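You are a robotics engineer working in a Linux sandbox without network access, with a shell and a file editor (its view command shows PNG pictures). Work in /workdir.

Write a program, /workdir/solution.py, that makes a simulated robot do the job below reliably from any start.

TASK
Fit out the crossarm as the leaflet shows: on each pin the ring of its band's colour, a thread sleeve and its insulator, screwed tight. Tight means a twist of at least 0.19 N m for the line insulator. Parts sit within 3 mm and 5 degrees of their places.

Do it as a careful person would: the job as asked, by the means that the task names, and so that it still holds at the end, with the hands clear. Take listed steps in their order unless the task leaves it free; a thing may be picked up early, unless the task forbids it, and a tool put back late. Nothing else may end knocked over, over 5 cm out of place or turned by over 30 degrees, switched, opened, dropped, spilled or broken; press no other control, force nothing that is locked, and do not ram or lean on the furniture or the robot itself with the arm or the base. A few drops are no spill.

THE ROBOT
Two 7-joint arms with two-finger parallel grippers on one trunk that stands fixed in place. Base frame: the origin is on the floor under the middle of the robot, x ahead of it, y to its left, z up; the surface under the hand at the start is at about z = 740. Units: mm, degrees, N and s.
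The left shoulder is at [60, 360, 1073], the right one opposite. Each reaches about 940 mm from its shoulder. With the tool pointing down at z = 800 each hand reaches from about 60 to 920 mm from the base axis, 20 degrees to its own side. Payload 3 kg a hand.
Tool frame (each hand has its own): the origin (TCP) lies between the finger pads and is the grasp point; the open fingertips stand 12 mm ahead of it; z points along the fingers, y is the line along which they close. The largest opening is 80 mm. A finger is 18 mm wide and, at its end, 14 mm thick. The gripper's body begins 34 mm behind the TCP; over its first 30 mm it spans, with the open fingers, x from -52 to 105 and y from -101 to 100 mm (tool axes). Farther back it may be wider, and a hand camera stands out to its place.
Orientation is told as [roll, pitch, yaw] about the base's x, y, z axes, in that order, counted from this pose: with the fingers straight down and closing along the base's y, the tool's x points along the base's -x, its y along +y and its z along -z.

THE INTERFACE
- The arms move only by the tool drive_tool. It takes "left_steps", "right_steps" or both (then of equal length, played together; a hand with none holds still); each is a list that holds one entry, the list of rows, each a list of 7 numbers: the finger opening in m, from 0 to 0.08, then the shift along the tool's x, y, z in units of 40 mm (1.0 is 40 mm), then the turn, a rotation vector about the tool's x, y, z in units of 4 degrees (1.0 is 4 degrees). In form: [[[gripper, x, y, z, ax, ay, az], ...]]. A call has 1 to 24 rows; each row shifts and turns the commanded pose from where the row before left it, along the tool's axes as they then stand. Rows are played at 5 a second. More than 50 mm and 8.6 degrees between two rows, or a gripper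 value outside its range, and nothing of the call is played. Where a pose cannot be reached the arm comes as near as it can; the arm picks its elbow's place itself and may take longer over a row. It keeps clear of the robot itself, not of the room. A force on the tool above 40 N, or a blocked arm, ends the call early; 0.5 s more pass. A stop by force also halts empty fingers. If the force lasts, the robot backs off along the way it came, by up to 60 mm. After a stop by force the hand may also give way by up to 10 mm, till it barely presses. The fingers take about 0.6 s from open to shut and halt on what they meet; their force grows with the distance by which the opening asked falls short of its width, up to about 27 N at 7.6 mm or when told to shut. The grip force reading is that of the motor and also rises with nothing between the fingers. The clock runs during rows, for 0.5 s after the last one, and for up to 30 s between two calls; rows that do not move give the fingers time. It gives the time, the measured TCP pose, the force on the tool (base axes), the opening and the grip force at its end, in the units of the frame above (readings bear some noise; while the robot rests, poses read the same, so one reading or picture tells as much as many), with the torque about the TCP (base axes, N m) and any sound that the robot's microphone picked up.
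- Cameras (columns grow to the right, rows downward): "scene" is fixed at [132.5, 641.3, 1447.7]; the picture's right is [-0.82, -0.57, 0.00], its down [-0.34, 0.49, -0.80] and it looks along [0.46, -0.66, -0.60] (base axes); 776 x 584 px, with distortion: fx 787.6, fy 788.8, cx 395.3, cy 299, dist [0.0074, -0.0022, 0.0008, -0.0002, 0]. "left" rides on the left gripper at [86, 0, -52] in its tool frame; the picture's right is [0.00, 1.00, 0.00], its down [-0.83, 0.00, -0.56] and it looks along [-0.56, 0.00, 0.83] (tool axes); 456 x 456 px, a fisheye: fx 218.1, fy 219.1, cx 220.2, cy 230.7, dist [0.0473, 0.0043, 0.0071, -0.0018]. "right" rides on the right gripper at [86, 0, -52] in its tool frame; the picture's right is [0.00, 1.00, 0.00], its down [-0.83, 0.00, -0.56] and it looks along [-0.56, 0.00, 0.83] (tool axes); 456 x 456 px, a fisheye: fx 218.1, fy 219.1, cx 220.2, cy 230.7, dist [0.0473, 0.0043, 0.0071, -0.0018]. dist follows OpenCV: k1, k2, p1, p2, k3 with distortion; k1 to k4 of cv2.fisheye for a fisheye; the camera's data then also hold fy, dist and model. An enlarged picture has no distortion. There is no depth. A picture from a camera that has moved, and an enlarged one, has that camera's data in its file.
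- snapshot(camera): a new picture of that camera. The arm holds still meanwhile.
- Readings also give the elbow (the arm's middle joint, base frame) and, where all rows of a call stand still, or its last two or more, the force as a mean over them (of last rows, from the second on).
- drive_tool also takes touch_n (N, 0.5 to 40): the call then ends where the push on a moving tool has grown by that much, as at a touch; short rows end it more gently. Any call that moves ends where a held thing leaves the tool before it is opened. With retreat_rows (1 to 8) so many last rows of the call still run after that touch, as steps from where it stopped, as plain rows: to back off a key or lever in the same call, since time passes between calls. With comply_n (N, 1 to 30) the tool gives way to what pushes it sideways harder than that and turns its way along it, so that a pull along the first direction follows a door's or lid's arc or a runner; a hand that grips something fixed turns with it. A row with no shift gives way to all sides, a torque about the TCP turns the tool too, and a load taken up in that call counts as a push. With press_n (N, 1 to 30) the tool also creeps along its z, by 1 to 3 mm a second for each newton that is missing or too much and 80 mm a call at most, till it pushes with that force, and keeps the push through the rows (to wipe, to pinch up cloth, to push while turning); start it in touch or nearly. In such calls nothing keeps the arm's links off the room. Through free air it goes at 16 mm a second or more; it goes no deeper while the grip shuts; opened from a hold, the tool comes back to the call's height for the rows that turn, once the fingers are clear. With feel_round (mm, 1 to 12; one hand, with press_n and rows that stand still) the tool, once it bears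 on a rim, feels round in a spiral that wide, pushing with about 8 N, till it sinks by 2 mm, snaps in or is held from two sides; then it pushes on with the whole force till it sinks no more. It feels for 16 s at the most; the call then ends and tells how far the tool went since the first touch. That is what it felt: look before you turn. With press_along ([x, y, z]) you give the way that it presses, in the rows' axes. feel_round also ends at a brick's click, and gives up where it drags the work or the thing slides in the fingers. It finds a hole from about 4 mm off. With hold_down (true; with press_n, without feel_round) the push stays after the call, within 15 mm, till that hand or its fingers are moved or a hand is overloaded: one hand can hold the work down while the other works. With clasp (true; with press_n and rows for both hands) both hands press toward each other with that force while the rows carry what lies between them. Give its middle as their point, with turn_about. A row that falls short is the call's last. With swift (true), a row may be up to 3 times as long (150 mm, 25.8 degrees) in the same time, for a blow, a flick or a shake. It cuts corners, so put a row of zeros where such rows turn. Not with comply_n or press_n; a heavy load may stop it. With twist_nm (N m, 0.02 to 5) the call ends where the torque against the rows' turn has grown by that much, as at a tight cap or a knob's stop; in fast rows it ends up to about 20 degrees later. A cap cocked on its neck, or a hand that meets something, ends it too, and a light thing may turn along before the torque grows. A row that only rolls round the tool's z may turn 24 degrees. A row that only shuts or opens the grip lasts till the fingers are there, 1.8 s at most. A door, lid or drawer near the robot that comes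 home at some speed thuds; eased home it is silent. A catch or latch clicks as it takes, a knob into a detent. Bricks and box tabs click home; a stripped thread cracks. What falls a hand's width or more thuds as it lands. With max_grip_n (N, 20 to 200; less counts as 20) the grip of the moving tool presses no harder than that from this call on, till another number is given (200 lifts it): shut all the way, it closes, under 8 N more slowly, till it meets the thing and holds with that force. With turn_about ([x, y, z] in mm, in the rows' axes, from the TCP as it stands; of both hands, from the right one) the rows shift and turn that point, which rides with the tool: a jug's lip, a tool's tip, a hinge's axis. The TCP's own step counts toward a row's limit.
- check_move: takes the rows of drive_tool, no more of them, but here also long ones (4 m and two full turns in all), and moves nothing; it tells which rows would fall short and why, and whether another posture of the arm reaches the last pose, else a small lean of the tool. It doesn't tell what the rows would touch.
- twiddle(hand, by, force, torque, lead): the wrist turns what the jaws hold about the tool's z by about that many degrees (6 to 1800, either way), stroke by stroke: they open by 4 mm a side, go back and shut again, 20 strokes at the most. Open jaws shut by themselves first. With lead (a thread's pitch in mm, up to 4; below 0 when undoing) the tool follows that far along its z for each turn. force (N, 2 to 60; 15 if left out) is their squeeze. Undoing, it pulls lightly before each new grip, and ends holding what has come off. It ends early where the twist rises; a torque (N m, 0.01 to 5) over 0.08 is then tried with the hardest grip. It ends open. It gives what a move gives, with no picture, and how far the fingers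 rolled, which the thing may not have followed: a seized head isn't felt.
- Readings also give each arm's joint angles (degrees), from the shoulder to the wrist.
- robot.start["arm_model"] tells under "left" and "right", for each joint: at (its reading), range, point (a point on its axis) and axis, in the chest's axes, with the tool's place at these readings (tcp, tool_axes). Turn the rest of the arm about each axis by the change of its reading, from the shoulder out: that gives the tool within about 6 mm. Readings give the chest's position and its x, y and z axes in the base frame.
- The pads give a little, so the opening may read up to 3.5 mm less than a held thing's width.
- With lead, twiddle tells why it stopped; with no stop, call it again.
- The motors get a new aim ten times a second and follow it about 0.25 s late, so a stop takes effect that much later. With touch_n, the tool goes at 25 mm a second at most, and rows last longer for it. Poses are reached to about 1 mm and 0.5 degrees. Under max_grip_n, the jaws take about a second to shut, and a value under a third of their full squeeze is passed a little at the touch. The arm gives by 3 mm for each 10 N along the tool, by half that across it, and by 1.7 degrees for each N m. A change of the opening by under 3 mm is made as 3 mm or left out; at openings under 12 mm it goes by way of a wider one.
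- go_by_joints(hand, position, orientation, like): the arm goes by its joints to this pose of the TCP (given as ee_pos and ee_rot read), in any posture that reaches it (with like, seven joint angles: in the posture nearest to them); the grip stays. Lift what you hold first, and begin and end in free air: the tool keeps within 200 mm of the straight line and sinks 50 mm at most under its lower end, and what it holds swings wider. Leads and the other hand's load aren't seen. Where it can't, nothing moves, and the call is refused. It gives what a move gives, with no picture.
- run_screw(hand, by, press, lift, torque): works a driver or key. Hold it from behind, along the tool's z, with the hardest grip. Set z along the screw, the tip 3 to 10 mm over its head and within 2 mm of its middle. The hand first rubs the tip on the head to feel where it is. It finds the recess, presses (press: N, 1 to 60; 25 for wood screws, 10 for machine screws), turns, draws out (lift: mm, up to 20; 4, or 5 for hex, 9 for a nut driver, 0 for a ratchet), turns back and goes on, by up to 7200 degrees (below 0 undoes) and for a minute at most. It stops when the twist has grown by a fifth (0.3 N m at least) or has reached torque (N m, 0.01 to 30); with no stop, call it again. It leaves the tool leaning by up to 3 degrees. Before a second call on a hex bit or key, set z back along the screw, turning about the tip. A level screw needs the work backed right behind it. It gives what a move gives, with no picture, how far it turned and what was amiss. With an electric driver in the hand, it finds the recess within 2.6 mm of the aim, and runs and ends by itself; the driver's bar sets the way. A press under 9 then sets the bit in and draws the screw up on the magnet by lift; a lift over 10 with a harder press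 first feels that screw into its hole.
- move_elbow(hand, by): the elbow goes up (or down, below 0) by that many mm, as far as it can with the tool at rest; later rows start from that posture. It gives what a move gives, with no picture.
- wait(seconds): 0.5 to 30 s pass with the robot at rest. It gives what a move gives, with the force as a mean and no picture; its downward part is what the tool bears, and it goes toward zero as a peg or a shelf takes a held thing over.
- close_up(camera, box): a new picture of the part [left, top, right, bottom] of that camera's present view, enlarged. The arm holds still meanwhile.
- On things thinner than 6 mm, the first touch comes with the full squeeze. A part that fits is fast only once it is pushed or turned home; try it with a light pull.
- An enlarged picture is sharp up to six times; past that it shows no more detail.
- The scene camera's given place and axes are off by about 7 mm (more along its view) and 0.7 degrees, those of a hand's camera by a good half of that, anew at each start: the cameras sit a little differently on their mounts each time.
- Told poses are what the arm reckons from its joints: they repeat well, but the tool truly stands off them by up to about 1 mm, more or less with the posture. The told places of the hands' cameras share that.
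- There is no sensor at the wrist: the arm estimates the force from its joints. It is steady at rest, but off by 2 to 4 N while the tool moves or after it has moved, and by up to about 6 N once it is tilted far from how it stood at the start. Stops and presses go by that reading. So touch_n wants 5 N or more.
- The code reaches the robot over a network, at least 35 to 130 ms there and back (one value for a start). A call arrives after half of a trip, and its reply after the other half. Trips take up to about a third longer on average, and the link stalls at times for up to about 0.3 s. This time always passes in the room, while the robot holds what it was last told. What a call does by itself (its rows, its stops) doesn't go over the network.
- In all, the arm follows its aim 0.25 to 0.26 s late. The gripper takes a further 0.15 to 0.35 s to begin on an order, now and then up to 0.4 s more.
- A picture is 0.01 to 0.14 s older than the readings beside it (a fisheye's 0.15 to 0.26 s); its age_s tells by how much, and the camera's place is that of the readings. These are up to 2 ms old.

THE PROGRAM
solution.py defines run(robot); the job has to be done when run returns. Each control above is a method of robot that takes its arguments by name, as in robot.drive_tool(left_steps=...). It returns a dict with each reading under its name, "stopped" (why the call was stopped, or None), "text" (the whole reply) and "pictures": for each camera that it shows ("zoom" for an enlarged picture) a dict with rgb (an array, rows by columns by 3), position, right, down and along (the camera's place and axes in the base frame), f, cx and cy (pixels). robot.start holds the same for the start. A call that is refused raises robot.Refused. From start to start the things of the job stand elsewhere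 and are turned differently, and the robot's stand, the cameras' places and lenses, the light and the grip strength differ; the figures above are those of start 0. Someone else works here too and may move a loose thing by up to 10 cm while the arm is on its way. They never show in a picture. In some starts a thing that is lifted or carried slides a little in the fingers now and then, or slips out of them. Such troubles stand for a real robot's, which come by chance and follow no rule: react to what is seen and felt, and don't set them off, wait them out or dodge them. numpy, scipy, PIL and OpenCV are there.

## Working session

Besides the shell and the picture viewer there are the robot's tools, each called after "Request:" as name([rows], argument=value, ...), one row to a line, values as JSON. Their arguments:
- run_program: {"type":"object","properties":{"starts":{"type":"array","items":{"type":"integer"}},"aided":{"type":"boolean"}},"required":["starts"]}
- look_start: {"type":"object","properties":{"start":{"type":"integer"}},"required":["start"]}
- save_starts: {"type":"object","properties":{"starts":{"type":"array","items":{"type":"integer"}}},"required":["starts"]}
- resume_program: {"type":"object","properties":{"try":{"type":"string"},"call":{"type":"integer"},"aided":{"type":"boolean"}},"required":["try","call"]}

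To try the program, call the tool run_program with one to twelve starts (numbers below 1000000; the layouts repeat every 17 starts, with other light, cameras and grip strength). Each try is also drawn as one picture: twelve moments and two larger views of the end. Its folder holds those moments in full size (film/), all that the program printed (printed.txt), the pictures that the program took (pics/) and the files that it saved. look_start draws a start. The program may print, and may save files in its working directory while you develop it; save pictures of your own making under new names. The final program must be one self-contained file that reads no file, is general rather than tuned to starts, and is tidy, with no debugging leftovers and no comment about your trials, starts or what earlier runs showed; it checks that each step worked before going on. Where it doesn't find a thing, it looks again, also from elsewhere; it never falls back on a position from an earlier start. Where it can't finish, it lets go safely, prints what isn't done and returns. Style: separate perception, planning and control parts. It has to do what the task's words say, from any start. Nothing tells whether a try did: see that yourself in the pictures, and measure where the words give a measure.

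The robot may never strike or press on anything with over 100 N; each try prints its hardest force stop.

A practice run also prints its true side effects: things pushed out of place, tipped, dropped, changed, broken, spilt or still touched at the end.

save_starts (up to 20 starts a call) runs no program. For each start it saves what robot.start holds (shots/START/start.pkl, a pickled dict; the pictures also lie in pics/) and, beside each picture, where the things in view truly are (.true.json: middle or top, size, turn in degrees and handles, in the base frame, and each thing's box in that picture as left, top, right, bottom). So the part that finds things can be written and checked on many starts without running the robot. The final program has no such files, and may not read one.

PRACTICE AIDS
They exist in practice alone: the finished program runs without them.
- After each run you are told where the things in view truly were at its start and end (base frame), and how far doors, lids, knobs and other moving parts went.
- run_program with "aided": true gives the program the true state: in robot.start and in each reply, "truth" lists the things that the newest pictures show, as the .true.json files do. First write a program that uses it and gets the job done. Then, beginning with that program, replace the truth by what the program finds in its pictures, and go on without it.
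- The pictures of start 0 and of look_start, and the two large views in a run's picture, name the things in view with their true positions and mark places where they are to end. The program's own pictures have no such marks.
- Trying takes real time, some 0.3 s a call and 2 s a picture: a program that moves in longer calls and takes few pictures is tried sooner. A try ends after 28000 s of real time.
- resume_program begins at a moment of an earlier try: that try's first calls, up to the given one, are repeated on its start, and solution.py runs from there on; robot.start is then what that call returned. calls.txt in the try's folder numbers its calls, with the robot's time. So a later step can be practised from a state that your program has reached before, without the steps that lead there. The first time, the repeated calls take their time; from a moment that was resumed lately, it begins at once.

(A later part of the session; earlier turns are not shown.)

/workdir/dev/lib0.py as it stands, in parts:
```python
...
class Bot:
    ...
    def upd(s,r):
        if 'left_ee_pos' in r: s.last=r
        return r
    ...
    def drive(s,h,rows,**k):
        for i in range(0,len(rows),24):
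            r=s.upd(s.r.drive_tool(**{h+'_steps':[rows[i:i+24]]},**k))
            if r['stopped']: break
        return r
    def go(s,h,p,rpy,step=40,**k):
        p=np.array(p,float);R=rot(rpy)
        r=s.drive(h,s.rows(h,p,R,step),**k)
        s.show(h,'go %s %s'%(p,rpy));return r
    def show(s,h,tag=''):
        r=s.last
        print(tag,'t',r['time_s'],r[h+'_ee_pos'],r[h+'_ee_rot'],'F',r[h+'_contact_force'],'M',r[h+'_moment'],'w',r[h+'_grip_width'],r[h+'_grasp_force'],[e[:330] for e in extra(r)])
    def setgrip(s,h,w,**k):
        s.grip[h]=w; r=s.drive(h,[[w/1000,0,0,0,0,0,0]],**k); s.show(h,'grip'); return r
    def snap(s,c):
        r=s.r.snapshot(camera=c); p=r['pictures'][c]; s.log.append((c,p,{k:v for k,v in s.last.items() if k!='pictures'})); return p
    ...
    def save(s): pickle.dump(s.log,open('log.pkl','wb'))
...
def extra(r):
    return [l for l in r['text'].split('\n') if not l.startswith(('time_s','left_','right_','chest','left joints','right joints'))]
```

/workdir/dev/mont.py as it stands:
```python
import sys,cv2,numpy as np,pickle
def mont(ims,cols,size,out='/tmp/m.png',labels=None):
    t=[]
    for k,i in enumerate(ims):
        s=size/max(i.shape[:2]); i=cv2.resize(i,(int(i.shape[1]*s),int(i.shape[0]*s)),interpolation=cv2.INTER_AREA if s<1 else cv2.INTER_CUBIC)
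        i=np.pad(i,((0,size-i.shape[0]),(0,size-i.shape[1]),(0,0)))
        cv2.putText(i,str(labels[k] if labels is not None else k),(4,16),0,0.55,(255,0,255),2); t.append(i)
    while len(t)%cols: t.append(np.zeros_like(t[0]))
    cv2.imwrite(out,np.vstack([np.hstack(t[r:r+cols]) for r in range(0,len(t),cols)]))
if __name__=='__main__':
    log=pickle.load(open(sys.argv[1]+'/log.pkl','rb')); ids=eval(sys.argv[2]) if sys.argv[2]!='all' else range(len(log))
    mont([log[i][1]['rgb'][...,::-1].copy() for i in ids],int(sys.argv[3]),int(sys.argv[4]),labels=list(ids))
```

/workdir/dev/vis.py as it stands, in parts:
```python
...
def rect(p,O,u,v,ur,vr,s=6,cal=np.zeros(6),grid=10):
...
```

View /tmp/m.png

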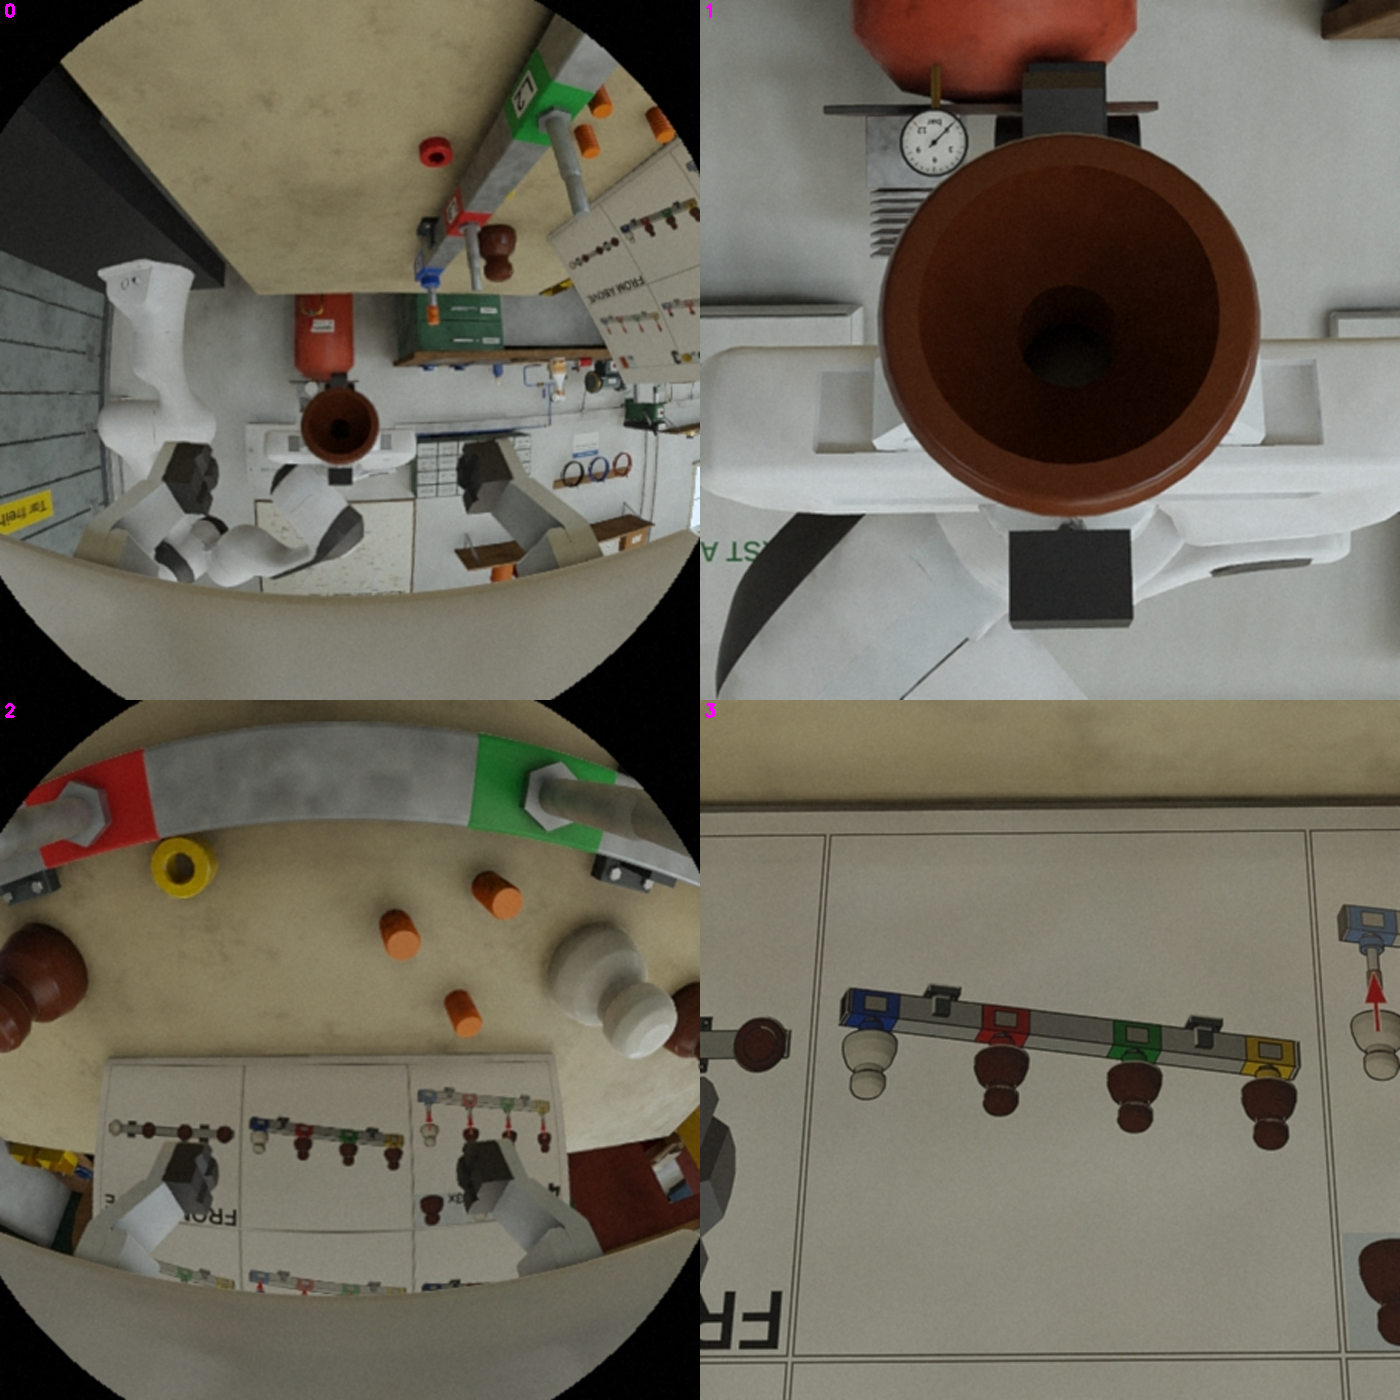

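```bash
cd /workdir/dev; cat > t2.py <<'EOF'
from vis import *
log=pickle.load(open('../runs/004_start2/log.pkl','rb'))
cal=np.array([2.41,-6.75,3.9,0.43,-0.39,0.08])
ims=[rect(log[i][1],[0,0,784.5],[0,-1,0],[1,0,0],(-330,330),(560,680),2.6,cal,20) for i in (1,9,0)]
cv2.imwrite('/tmp/m.png',np.vstack(ims))
EOF
python3 t2.py
```

```text
(no output)
```

View /tmp/m.png

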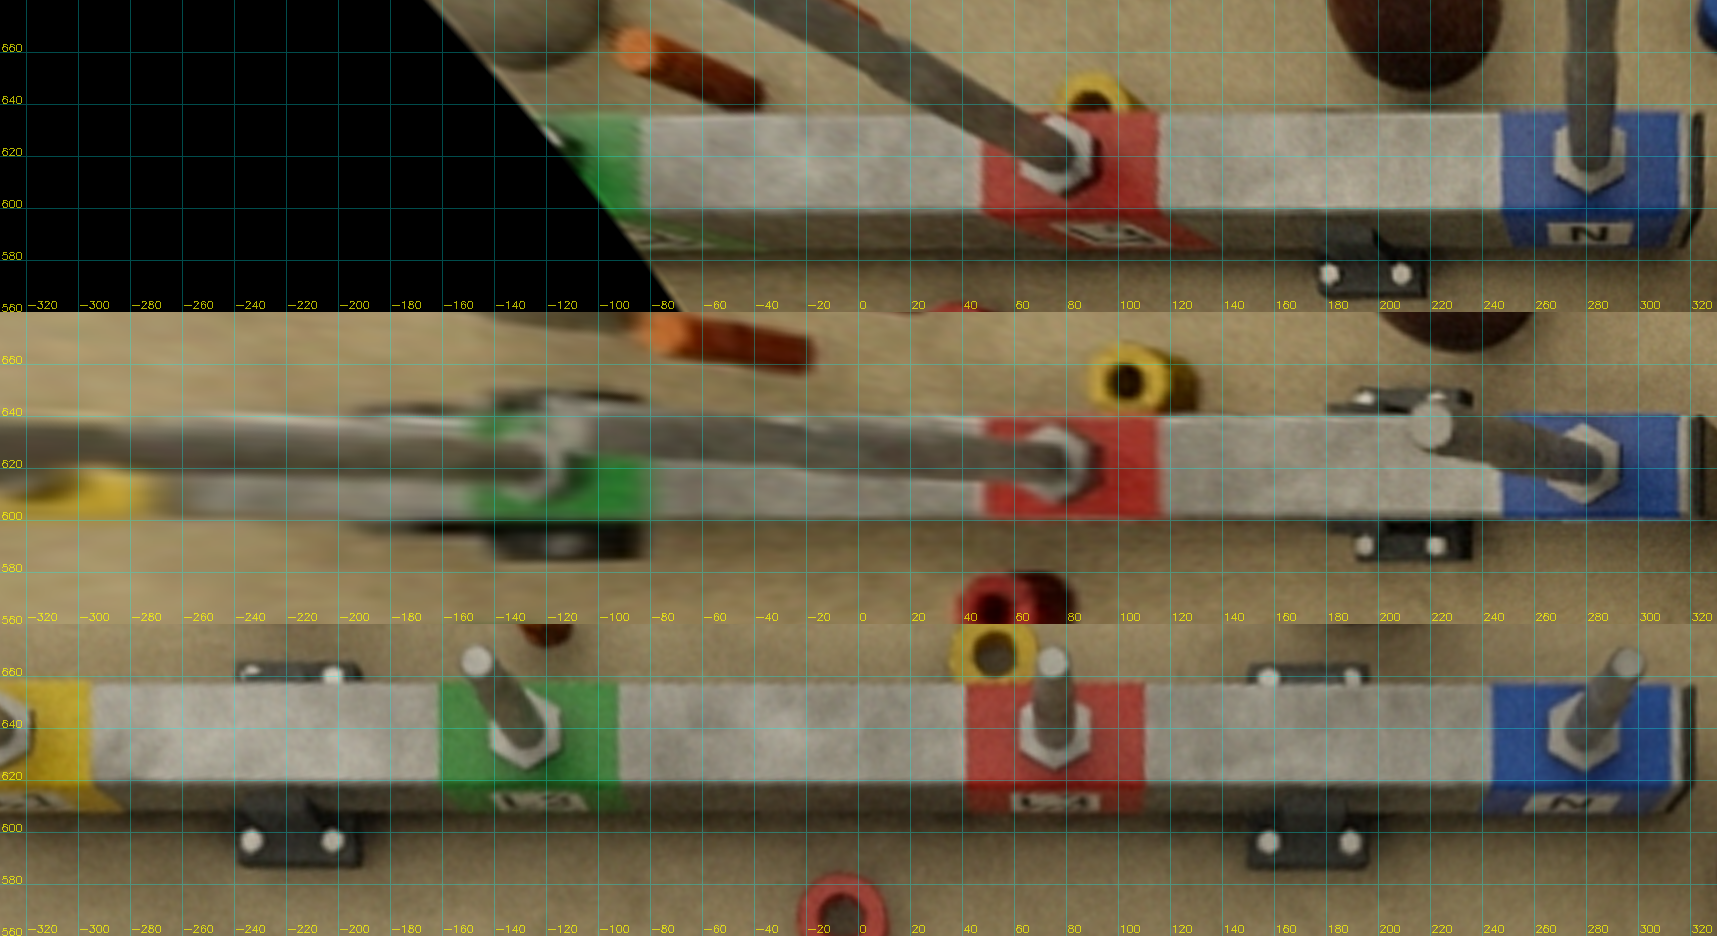

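```bash
cd /workdir; cat > dev/e6.py <<'EOF'
def T(r,name,near):
    t=[t for t in r['truth'] if t['name']==name]
    if not t: return None
    t=min(t,key=lambda t:np.linalg.norm(np.array(t['centre'][:2])-near[:2])); return t['centre'],t['yaw'],t['tilt'],t['foot_top_z']
def run(robot):
    b=Bot(robot);h='right'
    b.go('left',[450,450,1100],[0,0,0])
    P=np.array([620.1,-80.2]); Z=[0,0,0]
    b.grip[h]=55
    b.go(h,[558,4,930],Z);b.go(h,[558,4,790],Z);b.go(h,[558,4,758],Z,step=10)
    b.setgrip(h,0)
    b.go(h,[558,4,910],Z); b.go(h,[*P,905],Z); b.go(h,[*P,903],Z)
    b.go(h,[*P,849],Z,step=5,touch_n=6)
    b.setgrip(h,45); b.go(h,[*P,930],Z)
    b.go(h,[524,67,930],Z);b.go(h,[524,67,800],Z);b.go(h,[524,67,768],Z,step=10)
    b.setgrip(h,0)
    b.go(h,[524,67,930],Z); b.go(h,[*P,920],Z);b.go(h,[*P,912],Z)
    b.go(h,[*P,870],Z,step=2,touch_n=6)
    b.setgrip(h,45); b.go(h,[*P,930],Z)
    b.setgrip(h,80)
    b.go(h,[578,-383,930],Z);b.go(h,[578,-383,850],Z);b.go(h,[578,-383,809],Z,step=10)
    b.setgrip(h,0)
    b.go(h,[578,-383,970],Z); b.go(h,[*P,965],[0,0,90]);b.go(h,[*P,920],[0,0,90],step=10)
    b.go(h,[*P,880],[0,0,90],step=2,touch_n=6)
    print(b.last["right joints allow a turn about the tool's z of"])
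    S=lambda:(lambda r:print(T(r,'line insulator',P),T(r,'thread sleeve',P),T(r,'phase ring',P)))(robot.snapshot(camera=h))
    S()
    for k in range(7):
        b.drive(h,[[0,0,0,0,0,0,1.5]]*5,press_n=5,twist_nm=0.3); b.show(h,'turn'); S()
    b.save()
EOF
cat dev/lib0.py dev/e6.py > solution.py
```

```text
(no output)
```

Request:
run_program(starts=[2], aided=true)

```text
start 2: the program ran to its end; ended at 63 s after 45 calls; force stops 0; side effects: arm insulator3 is still touched; picture: runs/009_start2/film.png
truly, at the start (base frame, mm): phase ring middle [661.0, -56.0, 748.0], turned 98.0 degrees; thread sleeve middle [524.0, 67.0, 755.0], turned 136.0 degrees; phase ring middle [531.0, 255.0, 748.0], turned -116.0 degrees; thread sleeve middle [766.0, 120.0, 755.0], turned -22.0 degrees; phase ring middle [558.0, 4.0, 748.0], turned 48.0 degrees; thread sleeve middle [679.0, 123.0, 755.0], turned -124.0 degrees; phase ring middle [713.0, -348.0, 748.0], turned 101.0 degrees; thread sleeve middle [708.0, 67.0, 755.0], turned 99.0 degrees; line insulator middle [764.0, 382.0, 782.0], turned 63.0 degrees; line insulator middle [717.0, -200.0, 782.0], turned 174.0 degrees; line insulator middle [578.0, -383.0, 782.0], turned 73.0 degrees; line insulator middle [728.0, 224.0, 782.0], turned -102.0 degrees; leaflet middle [914.0, 20.0, 873.0], turned -90.0 degrees
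truly, at the end (base frame, mm): phase ring middle [661.0, -56.0, 748.0], turned 98.0 degrees; thread sleeve middle [620.0, -81.0, 867.0], turned 142.0 degrees; phase ring middle [531.0, 255.0, 748.0], turned -116.0 degrees; thread sleeve middle [766.0, 120.0, 755.0], turned -22.0 degrees; phase ring middle [620.0, -80.0, 806.0], turned 49.0 degrees; thread sleeve middle [679.0, 123.0, 755.0], turned -124.0 degrees; phase ring middle [713.0, -348.0, 748.0], turned 101.0 degrees; thread sleeve middle [708.0, 67.0, 755.0], turned 99.0 degrees; line insulator middle [764.0, 382.0, 782.0], turned 63.0 degrees; line insulator middle [717.0, -200.0, 782.0], turned 174.0 degrees; line insulator middle [620.0, -80.0, 875.0], turned -47.0 degrees; line insulator middle [728.0, 224.0, 782.0], turned -102.0 degrees; leaflet middle [914.0, 20.0, 873.0], turned -90.0 degrees
7 [620.2, -80.0, 965.0] [-0.1, -0.2, 89.8] F [-1.3, 0.4, -3.8] M [-0.1, -0.13, 0.06] w 49.7 29.6 []
go [620.1 -80.2 920. ] [0, 0, 90] t 46.3 [619.7, -80.6, 919.8] [-0.2, 0.4, 90.3] F [-1.5, -1.0, -2.9] M [0.12, -0.3, 0.16] w 49.7 28.9 []
go [620.1 -80.2 880. ] [0, 0, 90] t 48.8 [620.0, -79.6, 904.5] [-0.1, 0.4, 90.3] F [-0.8, 0.8, -2.6] M [0.01, -0.05, 0.37] w 49.7 28.9 ["stopped in row 9 (right hand): the force on the tool changed by as much as was asked; the commanded pose now lies on the row's line, as far along as the tool got"]
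[210.0, -180.0]
([620.0, -80.0, 878.0], 163.0, 0, [835.0, 920.0]) ([620.0, -81.0, 867.0], 142.0, 0, [852.0, 883.0]) ([620.0, -80.0, 806.0], 49.0, 0, [798.0, 814.0])
turn t 50.8 [620.1, -79.6, 904.1] [0.0, 0.1, 60.0] F [-0.6, 2.6, 0.7] M [-0.04, -0.19, 0.31] w 49.7 29.2 []
([620.0, -80.0, 877.0], 133.0, 0, [835.0, 920.0]) ([620.0, -81.0, 867.0], 142.0, 0, [852.0, 883.0]) ([620.0, -80.0, 806.0], 49.0, 0, [798.0, 814.0])
turn t 52.6 [620.2, -79.8, 903.9] [0.0, 0.1, 30.0] F [-0.9, 3.1, 2.2] M [0.07, 0.07, 0.23] w 49.7 29.0 []
([620.0, -80.0, 877.0], 103.0, 0, [835.0, 920.0]) ([620.0, -81.0, 867.0], 142.0, 0, [852.0, 883.0]) ([620.0, -80.0, 806.0], 49.0, 0, [798.0, 814.0])
turn t 54.3 [620.2, -79.9, 903.6] [0.0, 0.1, 0.1] F [-1.7, 3.8, 1.0] M [-0.24, -0.15, 0.07] w 49.7 29.3 []
([620.0, -80.0, 877.0], 73.0, 0, [834.0, 919.0]) ([620.0, -81.0, 867.0], 142.0, 0, [852.0, 883.0]) ([620.0, -80.0, 806.0], 49.0, 0, [798.0, 814.0])
turn t 56.9 [620.1, -79.9, 903.1] [0.0, 0.1, -30.0] F [-0.9, 2.5, 0.8] M [-0.06, -0.09, 0.25] w 49.7 28.7 []
([620.0, -80.0, 876.0], 43.0, 0, [834.0, 919.0]) ([620.0, -81.0, 867.0], 142.0, 0, [852.0, 883.0]) ([620.0, -80.0, 806.0], 49.0, 0, [798.0, 814.0])
turn t 58.6 [620.0, -80.0, 902.8] [0.0, 0.2, -60.2] F [-2.2, 2.9, 2.1] M [-0.18, -0.11, 0.15] w 49.7 28.2 []
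([620.0, -80.0, 876.0], 12.0, 0, [834.0, 919.0]) ([620.0, -81.0, 867.0], 142.0, 0, [852.0, 883.0]) ([620.0, -80.0, 806.0], 49.0, 0, [798.0, 814.0])
turn t 60.7 [620.3, -80.0, 902.5] [0.0, 0.2, -89.8] F [-3.2, 2.5, 0.8] M [0.04, -0.08, 0.15] w 49.7 29.5 []
([620.0, -80.0, 876.0], -17.0, 0, [833.0, 918.0]) ([620.0, -81.0, 867.0], 142.0, 0, [852.0, 883.0]) ([620.0, -80.0, 806.0], 49.0, 0, [798.0, 814.0])
turn t 62.9 [620.2, -80.0, 902.2] [-0.1, 0.3, -119.9] F [-1.5, 2.3, 1.7] M [0.25, 0.09, 0.31] w 49.7 28.7 []
([620.0, -80.0, 875.0], -47.0, 0, [833.0, 918.0]) ([620.0, -81.0, 867.0], 142.0, 0, [852.0, 883.0]) ([620.0, -80.0, 806.0], 49.0, 0, [798.0, 814.0])
```

```bash
cd /workdir; d=$(ls -d runs/* | tail -1); sed 's/np.float64//g' $d/printed.txt | cut -c1-330 | sed -n '27,32p'; tail -16 $d/calls.txt | head -3
```

```text
go [ 578. -383.  970.] [0, 0, 0] t 41.2 [577.7, -383.7, 969.9] [0.2, 0.2, -0.1] F [-0.7, -0.4, -4.5] M [-0.02, 0.0, 0.17] w 49.7 29.3 []
go [620.1 -80.2 965. ] [0, 0, 90] t 44.7 [620.2, -80.0, 965.0] [-0.1, -0.2, 89.8] F [-1.3, 0.4, -3.8] M [-0.1, -0.13, 0.06] w 49.7 29.6 []
go [620.1 -80.2 920. ] [0, 0, 90] t 46.3 [619.7, -80.6, 919.8] [-0.2, 0.4, 90.3] F [-1.5, -1.0, -2.9] M [0.12, -0.3, 0.16] w 49.7 28.9 []
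go [620.1 -80.2 880. ] [0, 0, 90] t 48.8 [620.0, -79.6, 904.5] [-0.1, 0.4, 90.3] F [-0.8, 0.8, -2.6] M [0.01, -0.05, 0.37] w 49.7 28.9 ["stopped in row 9 (right hand): the force on the tool changed by as much as was asked; the commanded pose now lies on the row's line, as far along as the tool got"]
[210.0, -180.0]
([620.0, -80.0, 878.0], 163.0, 0, [835.0, 920.0]) ([620.0, -81.0, 867.0], 142.0, 0, [852.0, 883.0]) ([620.0, -80.0, 806.0], 49.0, 0, [798.0, 814.0])
30 48.8 s drive_tool
31 49.2 s snapshot
32 50.8 s drive_tool
```

```bash
cd /workdir; cat > dev/e7.py <<'EOF'
def T(r,name,near):
    t=[t for t in r['truth'] if t['name']==name]
    if not t: return None
    t=min(t,key=lambda t:np.linalg.norm(np.array(t['centre'][:2])-near[:2])); return t['centre'],t['yaw'],t['tilt'],t['foot_top_z']
def run(robot):
    b=Bot(robot);h='right';b.grip[h]=0
    P=np.array([620.1,-80.2])
    S=lambda:(lambda r:print(T(r,'line insulator',P)))(robot.snapshot(camera=h))
    r=b.upd(robot.twiddle(hand=h,by=1800,force=25,torque=0.25,lead=4)); b.show(h,'tw'); S()
    r=b.upd(robot.twiddle(hand=h,by=360,force=25,torque=0.25,lead=4)); b.show(h,'tw'); S()
    b.setgrip(h,0)
    for k in range(16):
        b.drive(h,[[0,0,0,0,0,0,.25]]*3+[[0]*7]*3); print(b.last[h+'_ee_rot'][2],b.last[h+'_moment'],b.last[h+'_contact_force'],extra(b.last),end=' '); S()
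    b.setgrip(h,70);S()
    b.save()
EOF
cat dev/lib0.py dev/e7.py > solution.py
```

```text
(no output)
```

Request:
resume_program(try="runs/009_start2", call=30, aided=true)

```text
start 2: the program ran to its end; ended at 173 s after 39 calls; force stops 0; side effects: none; picture: runs/010_start2/film.png
truly, at the start (base frame, mm): phase ring middle [661.0, -56.0, 748.0], turned 98.0 degrees; thread sleeve middle [524.0, 67.0, 755.0], turned 136.0 degrees; phase ring middle [531.0, 255.0, 748.0], turned -116.0 degrees; thread sleeve middle [766.0, 120.0, 755.0], turned -22.0 degrees; phase ring middle [558.0, 4.0, 748.0], turned 48.0 degrees; thread sleeve middle [679.0, 123.0, 755.0], turned -124.0 degrees; phase ring middle [713.0, -348.0, 748.0], turned 101.0 degrees; thread sleeve middle [708.0, 67.0, 755.0], turned 99.0 degrees; line insulator middle [764.0, 382.0, 782.0], turned 63.0 degrees; line insulator middle [717.0, -200.0, 782.0], turned 174.0 degrees; line insulator middle [578.0, -383.0, 782.0], turned 73.0 degrees; line insulator middle [728.0, 224.0, 782.0], turned -102.0 degrees; leaflet middle [914.0, 20.0, 873.0], turned -90.0 degrees
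truly, at the end (base frame, mm): phase ring middle [661.0, -56.0, 748.0], turned 98.0 degrees; thread sleeve middle [620.0, -81.0, 867.0], turned 142.0 degrees; phase ring middle [531.0, 255.0, 748.0], turned -116.0 degrees; thread sleeve middle [766.0, 120.0, 755.0], turned -22.0 degrees; phase ring middle [620.0, -80.0, 806.0], turned 49.0 degrees; thread sleeve middle [679.0, 123.0, 755.0], turned -124.0 degrees; phase ring middle [713.0, -348.0, 748.0], turned 101.0 degrees; thread sleeve middle [708.0, 67.0, 755.0], turned 99.0 degrees; line insulator middle [764.0, 382.0, 782.0], turned 63.0 degrees; line insulator middle [717.0, -200.0, 782.0], turned 174.0 degrees; line insulator middle [620.0, -80.0, 866.0], turned 163.0 degrees; line insulator middle [728.0, 224.0, 782.0], turned -102.0 degrees; leaflet middle [914.0, 20.0, 873.0], turned -90.0 degrees
tw t 125.8 [619.9, -79.8, 893.5] [-0.3, 0.5, -25.4] F [-1.2, -0.3, -0.4] M [0.15, -0.02, 0.21] w 74.5 0.1 ['fingers rolled: 1042.0', 'strokes: 8', 'stopped: the twist at the wrist rose to the torque asked for']
([620.0, -80.0, 866.0], 170.0, 0, [823.0, 908.0])
tw t 139.2 [619.8, -79.8, 893.5] [-0.3, 0.5, -26.8] F [-0.7, 0.0, 0.9] M [-0.08, -0.17, 0.02] w 74.3 0.0 ['fingers rolled: 1.0', 'strokes: 2', 'stopped: the twist at the wrist rose to the torque asked for']
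([620.0, -80.0, 866.0], 167.0, 0, [823.0, 908.0])
grip t 141.1 [619.8, -79.8, 893.5] [-0.3, 0.5, -26.8] F [-0.8, -0.1, 0.9] M [-0.05, -0.15, 0.01] w 49.2 28.8 []
-29.3 [-0.15, -0.27, 0.39] [-1.0, 0.1, -0.1] [] ([620.0, -80.0, 866.0], 165.0, 0, [823.0, 908.0])
-31.4 [-0.11, -0.29, 0.99] [-0.9, -0.8, 1.3] [] ([620.0, -80.0, 866.0], 162.0, 0, [823.0, 908.0])
-33.8 [0.03, -0.19, 1.29] [-0.1, -1.5, 1.1] [] ([620.0, -80.0, 866.0], 162.0, 0, [823.0, 908.0])
-37.0 [0.0, -0.18, 1.01] [0.0, -1.8, -0.4] [] ([620.0, -80.0, 866.0], 162.0, 0, [823.0, 908.0])
-40.2 [-0.03, -0.23, 0.96] [-0.6, -0.8, 0.3] [] ([620.0, -80.0, 866.0], 162.0, 0, [823.0, 908.0])
-43.3 [-0.02, -0.14, 0.86] [-0.6, -0.5, 0.5] [] ([620.0, -80.0, 866.0], 162.0, 0, [823.0, 908.0])
-46.7 [0.14, -0.27, 0.59] [-0.8, -1.3, 0.1] [] ([620.0, -80.0, 866.0], 162.0, 0, [823.0, 908.0])
-49.6 [0.14, -0.29, 0.57] [-0.9, -0.4, -0.4] [] ([620.0, -80.0, 866.0], 162.0, 0, [823.0, 908.0])
-51.8 [0.26, -0.33, 1.08] [-0.6, -1.4, -0.3] [] ([620.0, -80.0, 866.0], 162.0, 0, [823.0, 908.0])
-54.8 [0.16, -0.13, 1.38] [-0.7, -1.0, 0.5] [] ([620.0, -80.0, 866.0], 162.0, 0, [823.0, 908.0])
-58.0 [0.23, -0.15, 1.12] [-0.1, -0.9, 1.4] [] ([620.0, -80.0, 866.0], 162.0, 0, [823.0, 908.0])
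-61.2 [0.3, -0.21, 1.07] [-1.1, -2.0, 1.2] [] ([620.0, -80.0, 866.0], 162.0, 0, [823.0, 908.0])
-64.4 [0.21, -0.16, 0.81] [-0.8, -0.4, 0.2] [] ([620.0, -80.0, 866.0], 162.0, 0, [823.0, 908.0])
-67.7 [0.3, -0.33, 0.74] [-0.7, -2.1, 0.5] [] ([620.0, -80.0, 866.0], 162.0, 0, [823.0, 908.0])
-70.9 [0.04, -0.2, 0.59] [-0.4, 0.3, -0.6] [] ([620.0, -80.0, 866.0], 162.0, 0, [823.0, 908.0])
-73.7 [-0.01, -0.27, 0.73] [-1.5, -0.3, 0.9] [] ([620.0, -80.0, 866.0], 162.0, 0, [823.0, 908.0])
grip t 173.2 [620.2, -79.8, 893.4] [-0.5, 0.0, -74.8] F [-0.3, 0.2, -0.1] M [-0.15, -0.03, 0.13] w 69.9 0.0 []
([620.0, -80.0, 866.0], 163.0, 0, [823.0, 908.0])
```

```bash
cd /workdir; d=$(ls -d runs/* | tail -1); sed 's/np.float64//g' $d/printed.txt | cut -c1-530 | head -6
```

```text
tw t 125.8 [619.9, -79.8, 893.5] [-0.3, 0.5, -25.4] F [-1.2, -0.3, -0.4] M [0.15, -0.02, 0.21] w 74.5 0.1 ['fingers rolled: 1042.0', 'strokes: 8', 'stopped: the twist at the wrist rose to the torque asked for']
([620.0, -80.0, 866.0], 170.0, 0, [823.0, 908.0])
tw t 139.2 [619.8, -79.8, 893.5] [-0.3, 0.5, -26.8] F [-0.7, 0.0, 0.9] M [-0.08, -0.17, 0.02] w 74.3 0.0 ['fingers rolled: 1.0', 'strokes: 2', 'stopped: the twist at the wrist rose to the torque asked for']
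([620.0, -80.0, 866.0], 167.0, 0, [823.0, 908.0])
grip t 141.1 [619.8, -79.8, 893.5] [-0.3, 0.5, -26.8] F [-0.8, -0.1, 0.9] M [-0.05, -0.15, 0.01] w 49.2 28.8 []
-29.3 [-0.15, -0.27, 0.39] [-1.0, 0.1, -0.1] [] ([620.0, -80.0, 866.0], 165.0, 0, [823.0, 908.0])
```

```bash
cd /workdir; cat > dev/e8.py <<'EOF'
def run(robot):
    b=Bot(robot); b.show=lambda *a:None
    Z=[0,0,0]
    b.go('left',[330,560,1100],Z); b.go('right',[330,-560,1100],Z); b.snap('scene')
    for h,s in (('left',1),('right',-1)):
        for x,y in ((480,380),(700,340),(670,80),(460,100)):
            r=b.go(h,[x,s*y,1100],Z); b.snap(h)
            if extra(r): print(extra(r))
        b.go(h,[330,s*560,1100],Z)
    b.save()
EOF
cat dev/lib0.py dev/e8.py > solution.py
```

```text
(no output)
```

Request:
run_program(starts=[0,3,5,9,12,14])

```text
start 0: the program ran to its end; ended at 31 s after 21 calls; force stops 0; side effects: none; picture: runs/011_start0/film.png
truly, at the start (base frame, mm): phase ring middle [652.0, -66.0, 748.0], turned -134.0 degrees; thread sleeve middle [633.0, 15.0, 755.0], turned 92.0 degrees; phase ring middle [404.0, 84.0, 748.0], turned 161.0 degrees; thread sleeve middle [528.0, -49.0, 755.0], turned 104.0 degrees; phase ring middle [474.0, 169.0, 748.0], turned 162.0 degrees; thread sleeve middle [453.0, -148.0, 755.0], turned -146.0 degrees; phase ring middle [704.0, -376.0, 748.0], turned 51.0 degrees; thread sleeve middle [537.0, 73.0, 755.0], turned -6.0 degrees; line insulator middle [710.0, 307.0, 782.0], turned -7.0 degrees; line insulator middle [690.0, -166.0, 782.0], turned -138.0 degrees; line insulator middle [422.0, -250.0, 782.0], turned 165.0 degrees; line insulator middle [690.0, 190.0, 782.0], turned -119.0 degrees; leaflet middle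 [864.0, -30.0, 873.0], turned -90.0 degrees
truly, at the end (base frame, mm): phase ring middle [652.0, -66.0, 748.0], turned -134.0 degrees; thread sleeve middle [633.0, 15.0, 755.0], turned 92.0 degrees; phase ring middle [404.0, 84.0, 748.0], turned 161.0 degrees; thread sleeve middle [528.0, -49.0, 755.0], turned 104.0 degrees; phase ring middle [474.0, 169.0, 748.0], turned 162.0 degrees; thread sleeve middle [453.0, -148.0, 755.0], turned -146.0 degrees; phase ring middle [704.0, -376.0, 748.0], turned 51.0 degrees; thread sleeve middle [537.0, 73.0, 755.0], turned -6.0 degrees; line insulator middle [710.0, 307.0, 782.0], turned -7.0 degrees; line insulator middle [690.0, -166.0, 782.0], turned -138.0 degrees; line insulator middle [422.0, -250.0, 782.0], turned 165.0 degrees; line insulator middle [690.0, 190.0, 782.0], turned -119.0 degrees

start 3: the program ran to its end; ended at 29 s after 21 calls; force stops 0; side effects: none; picture: runs/011_start3/film.png
truly, at the start (base frame, mm): phase ring middle [349.0, -50.0, 748.0], turned 82.0 degrees; thread sleeve middle [653.0, -2.0, 755.0], turned 82.0 degrees; phase ring middle [525.0, 51.0, 748.0], turned -30.0 degrees; thread sleeve middle [639.0, 80.0, 755.0], turned -18.0 degrees; phase ring middle [467.0, 117.0, 748.0], turned -26.0 degrees; thread sleeve middle [417.0, -34.0, 755.0], turned -6.0 degrees; phase ring middle [472.0, -34.0, 748.0], turned 144.0 degrees; thread sleeve middle [483.0, -141.0, 755.0], turned 44.0 degrees; line insulator middle [662.0, 443.0, 782.0], turned -108.0 degrees; line insulator middle [687.0, -107.0, 782.0], turned -86.0 degrees; line insulator middle [687.0, -317.0, 782.0], turned -90.0 degrees; line insulator middle [695.0, 294.0, 782.0], turned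 92.0 degrees; leaflet middle [852.0, 17.0, 873.0], turned -88.0 degrees
truly, at the end (base frame, mm): phase ring middle [349.0, -50.0, 748.0], turned 82.0 degrees; thread sleeve middle [653.0, -2.0, 755.0], turned 82.0 degrees; phase ring middle [525.0, 51.0, 748.0], turned -30.0 degrees; thread sleeve middle [639.0, 80.0, 755.0], turned -18.0 degrees; phase ring middle [467.0, 117.0, 748.0], turned -26.0 degrees; thread sleeve middle [417.0, -34.0, 755.0], turned -6.0 degrees; phase ring middle [472.0, -34.0, 748.0], turned 144.0 degrees; thread sleeve middle [483.0, -141.0, 755.0], turned 44.0 degrees; line insulator middle [662.0, 443.0, 782.0], turned -108.0 degrees; line insulator middle [687.0, -107.0, 782.0], turned -86.0 degrees; line insulator middle [687.0, -317.0, 782.0], turned -90.0 degrees; line insulator middle [695.0, 294.0, 782.0], turned 92.0 degrees

start 5: the program ran to its end; ended at 29 s after 21 calls; force stops 0; side effects: none; picture: runs/011_start5/film.png
truly, at the start (base frame, mm): phase ring middle [451.0, -108.0, 748.0], turned 54.0 degrees; thread sleeve middle [751.0, 102.0, 755.0], turned 1.0 degrees; phase ring middle [815.0, 24.0, 748.0], turned 102.0 degrees; thread sleeve middle [621.0, 190.0, 755.0], turned -50.0 degrees; phase ring middle [549.0, -79.0, 748.0], turned 7.0 degrees; thread sleeve middle [540.0, -460.0, 755.0], turned 164.0 degrees; phase ring middle [504.0, -287.0, 748.0], turned 36.0 degrees; thread sleeve middle [610.0, -88.0, 755.0], turned 102.0 degrees; line insulator middle [829.0, 255.0, 782.0], turned -149.0 degrees; line insulator middle [783.0, -304.0, 782.0], turned -109.0 degrees; line insulator middle [646.0, -568.0, 782.0], turned -35.0 degrees; line insulator middle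 [733.0, -146.0, 782.0], turned -53.0 degrees
truly, at the end (base frame, mm): phase ring middle [451.0, -108.0, 748.0], turned 54.0 degrees; thread sleeve middle [751.0, 102.0, 755.0], turned 1.0 degrees; phase ring middle [815.0, 24.0, 748.0], turned 102.0 degrees; thread sleeve middle [621.0, 190.0, 755.0], turned -50.0 degrees; phase ring middle [549.0, -79.0, 748.0], turned 7.0 degrees; thread sleeve middle [540.0, -460.0, 755.0], turned 164.0 degrees; phase ring middle [504.0, -287.0, 748.0], turned 36.0 degrees; thread sleeve middle [610.0, -88.0, 755.0], turned 102.0 degrees; line insulator middle [829.0, 255.0, 782.0], turned -149.0 degrees; line insulator middle [783.0, -304.0, 782.0], turned -109.0 degrees; line insulator middle [646.0, -568.0, 782.0], turned -35.0 degrees; line insulator middle [733.0, -146.0, 782.0], turned -53.0 degrees

start 9: the program ran to its end; ended at 33 s after 21 calls; force stops 0; side effects: none; picture: runs/011_start9/film.png
truly, at the start (base frame, mm): phase ring middle [491.0, -72.0, 748.0], turned -116.0 degrees; thread sleeve middle [752.0, -258.0, 755.0], turned 50.0 degrees; phase ring middle [805.0, -46.0, 748.0], turned 179.0 degrees; thread sleeve middle [610.0, -86.0, 755.0], turned 125.0 degrees; phase ring middle [632.0, 77.0, 748.0], turned 17.0 degrees; thread sleeve middle [566.0, -93.0, 755.0], turned 18.0 degrees; phase ring middle [612.0, -325.0, 748.0], turned 62.0 degrees; thread sleeve middle [711.0, -105.0, 755.0], turned 12.0 degrees; line insulator middle [834.0, 281.0, 782.0], turned -82.0 degrees; line insulator middle [787.0, -163.0, 782.0], turned -11.0 degrees; line insulator middle [737.0, -355.0, 782.0], turned 131.0 degrees; line insulator middle [747.0, 53.0, 782.0],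 turned 129.0 degrees
truly, at the end (base frame, mm): phase ring middle [491.0, -72.0, 748.0], turned -116.0 degrees; thread sleeve middle [752.0, -258.0, 755.0], turned 50.0 degrees; phase ring middle [805.0, -46.0, 748.0], turned 179.0 degrees; thread sleeve middle [610.0, -86.0, 755.0], turned 125.0 degrees; phase ring middle [632.0, 77.0, 748.0], turned 17.0 degrees; thread sleeve middle [566.0, -93.0, 755.0], turned 18.0 degrees; phase ring middle [612.0, -325.0, 748.0], turned 62.0 degrees; thread sleeve middle [711.0, -105.0, 755.0], turned 12.0 degrees; line insulator middle [834.0, 281.0, 782.0], turned -82.0 degrees; line insulator middle [787.0, -163.0, 782.0], turned -11.0 degrees; line insulator middle [737.0, -355.0, 782.0], turned 131.0 degrees; line insulator middle [747.0, 53.0, 782.0], turned 129.0 degrees

start 12: the program ran to its end; ended at 31 s after 21 calls; force stops 0; side effects: none; picture: runs/011_start12/film.png
truly, at the start (base frame, mm): phase ring middle [715.0, 82.0, 748.0], turned -48.0 degrees; thread sleeve middle [457.0, 45.0, 755.0], turned -40.0 degrees; phase ring middle [695.0, 149.0, 748.0], turned -8.0 degrees; thread sleeve middle [585.0, 121.0, 755.0], turned 90.0 degrees; phase ring middle [666.0, 479.0, 748.0], turned 1.0 degrees; thread sleeve middle [754.0, 14.0, 755.0], turned 32.0 degrees; phase ring middle [832.0, -244.0, 748.0], turned -111.0 degrees; thread sleeve middle [575.0, 218.0, 755.0], turned -72.0 degrees; line insulator middle [728.0, 332.0, 782.0], turned 8.0 degrees; line insulator middle [727.0, -179.0, 782.0], turned 157.0 degrees; line insulator middle [490.0, -55.0, 782.0], turned 23.0 degrees; line insulator middle [525.0, 423.0, 782.0], turned 173.0 degrees; leaflet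 middle [910.0, 109.0, 873.0], turned -90.0 degrees
truly, at the end (base frame, mm): phase ring middle [715.0, 82.0, 748.0], turned -48.0 degrees; thread sleeve middle [457.0, 45.0, 755.0], turned -40.0 degrees; phase ring middle [695.0, 149.0, 748.0], turned -8.0 degrees; thread sleeve middle [585.0, 121.0, 755.0], turned 90.0 degrees; phase ring middle [666.0, 479.0, 748.0], turned 1.0 degrees; thread sleeve middle [754.0, 14.0, 755.0], turned 32.0 degrees; phase ring middle [832.0, -244.0, 748.0], turned -111.0 degrees; thread sleeve middle [575.0, 218.0, 755.0], turned -72.0 degrees; line insulator middle [728.0, 332.0, 782.0], turned 8.0 degrees; line insulator middle [727.0, -179.0, 782.0], turned 157.0 degrees; line insulator middle [490.0, -55.0, 782.0], turned 23.0 degrees; line insulator middle [525.0, 423.0, 782.0], turned 173.0 degrees

start 14: the program ran to its end; ended at 30 s after 21 calls; force stops 0; side effects: none; picture: runs/011_start14/film.png
truly, at the start (base frame, mm): phase ring middle [491.0, -17.0, 748.0], turned -85.0 degrees; thread sleeve middle [617.0, 16.0, 755.0], turned -60.0 degrees; phase ring middle [651.0, 167.0, 748.0], turned -72.0 degrees; thread sleeve middle [405.0, 143.0, 755.0], turned 47.0 degrees; phase ring middle [524.0, 166.0, 748.0], turned 56.0 degrees; thread sleeve middle [533.0, 92.0, 755.0], turned -173.0 degrees; phase ring middle [450.0, -131.0, 748.0], turned 40.0 degrees; thread sleeve middle [684.0, 37.0, 755.0], turned -14.0 degrees; line insulator middle [725.0, 434.0, 782.0], turned -54.0 degrees; line insulator middle [680.0, -112.0, 782.0], turned -57.0 degrees; line insulator middle [840.0, -231.0, 782.0], turned -120.0 degrees; line insulator middle [441.0, 351.0, 782.0],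 turned 106.0 degrees
truly, at the end (base frame, mm): phase ring middle [491.0, -17.0, 748.0], turned -85.0 degrees; thread sleeve middle [617.0, 16.0, 755.0], turned -60.0 degrees; phase ring middle [651.0, 167.0, 748.0], turned -72.0 degrees; thread sleeve middle [405.0, 143.0, 755.0], turned 47.0 degrees; phase ring middle [524.0, 166.0, 748.0], turned 56.0 degrees; thread sleeve middle [533.0, 92.0, 755.0], turned -173.0 degrees; phase ring middle [450.0, -131.0, 748.0], turned 40.0 degrees; thread sleeve middle [684.0, 37.0, 755.0], turned -14.0 degrees; line insulator middle [725.0, 434.0, 782.0], turned -54.0 degrees; line insulator middle [680.0, -112.0, 782.0], turned -57.0 degrees; line insulator middle [840.0, -231.0, 782.0], turned -120.0 degrees; line insulator middle [441.0, 351.0, 782.0], turned 106.0 degrees
```

```bash
cd /workdir; ls runs; python3 dev/mont.py runs/*_start5 all 3 520
```

```text
002_start2
003_start2
004_start2
005_start2
006_start2
007_start2
008_start2
009_start2
010_start2
011_start0
011_start12
011_start14
011_start3
011_start5
011_start9
```

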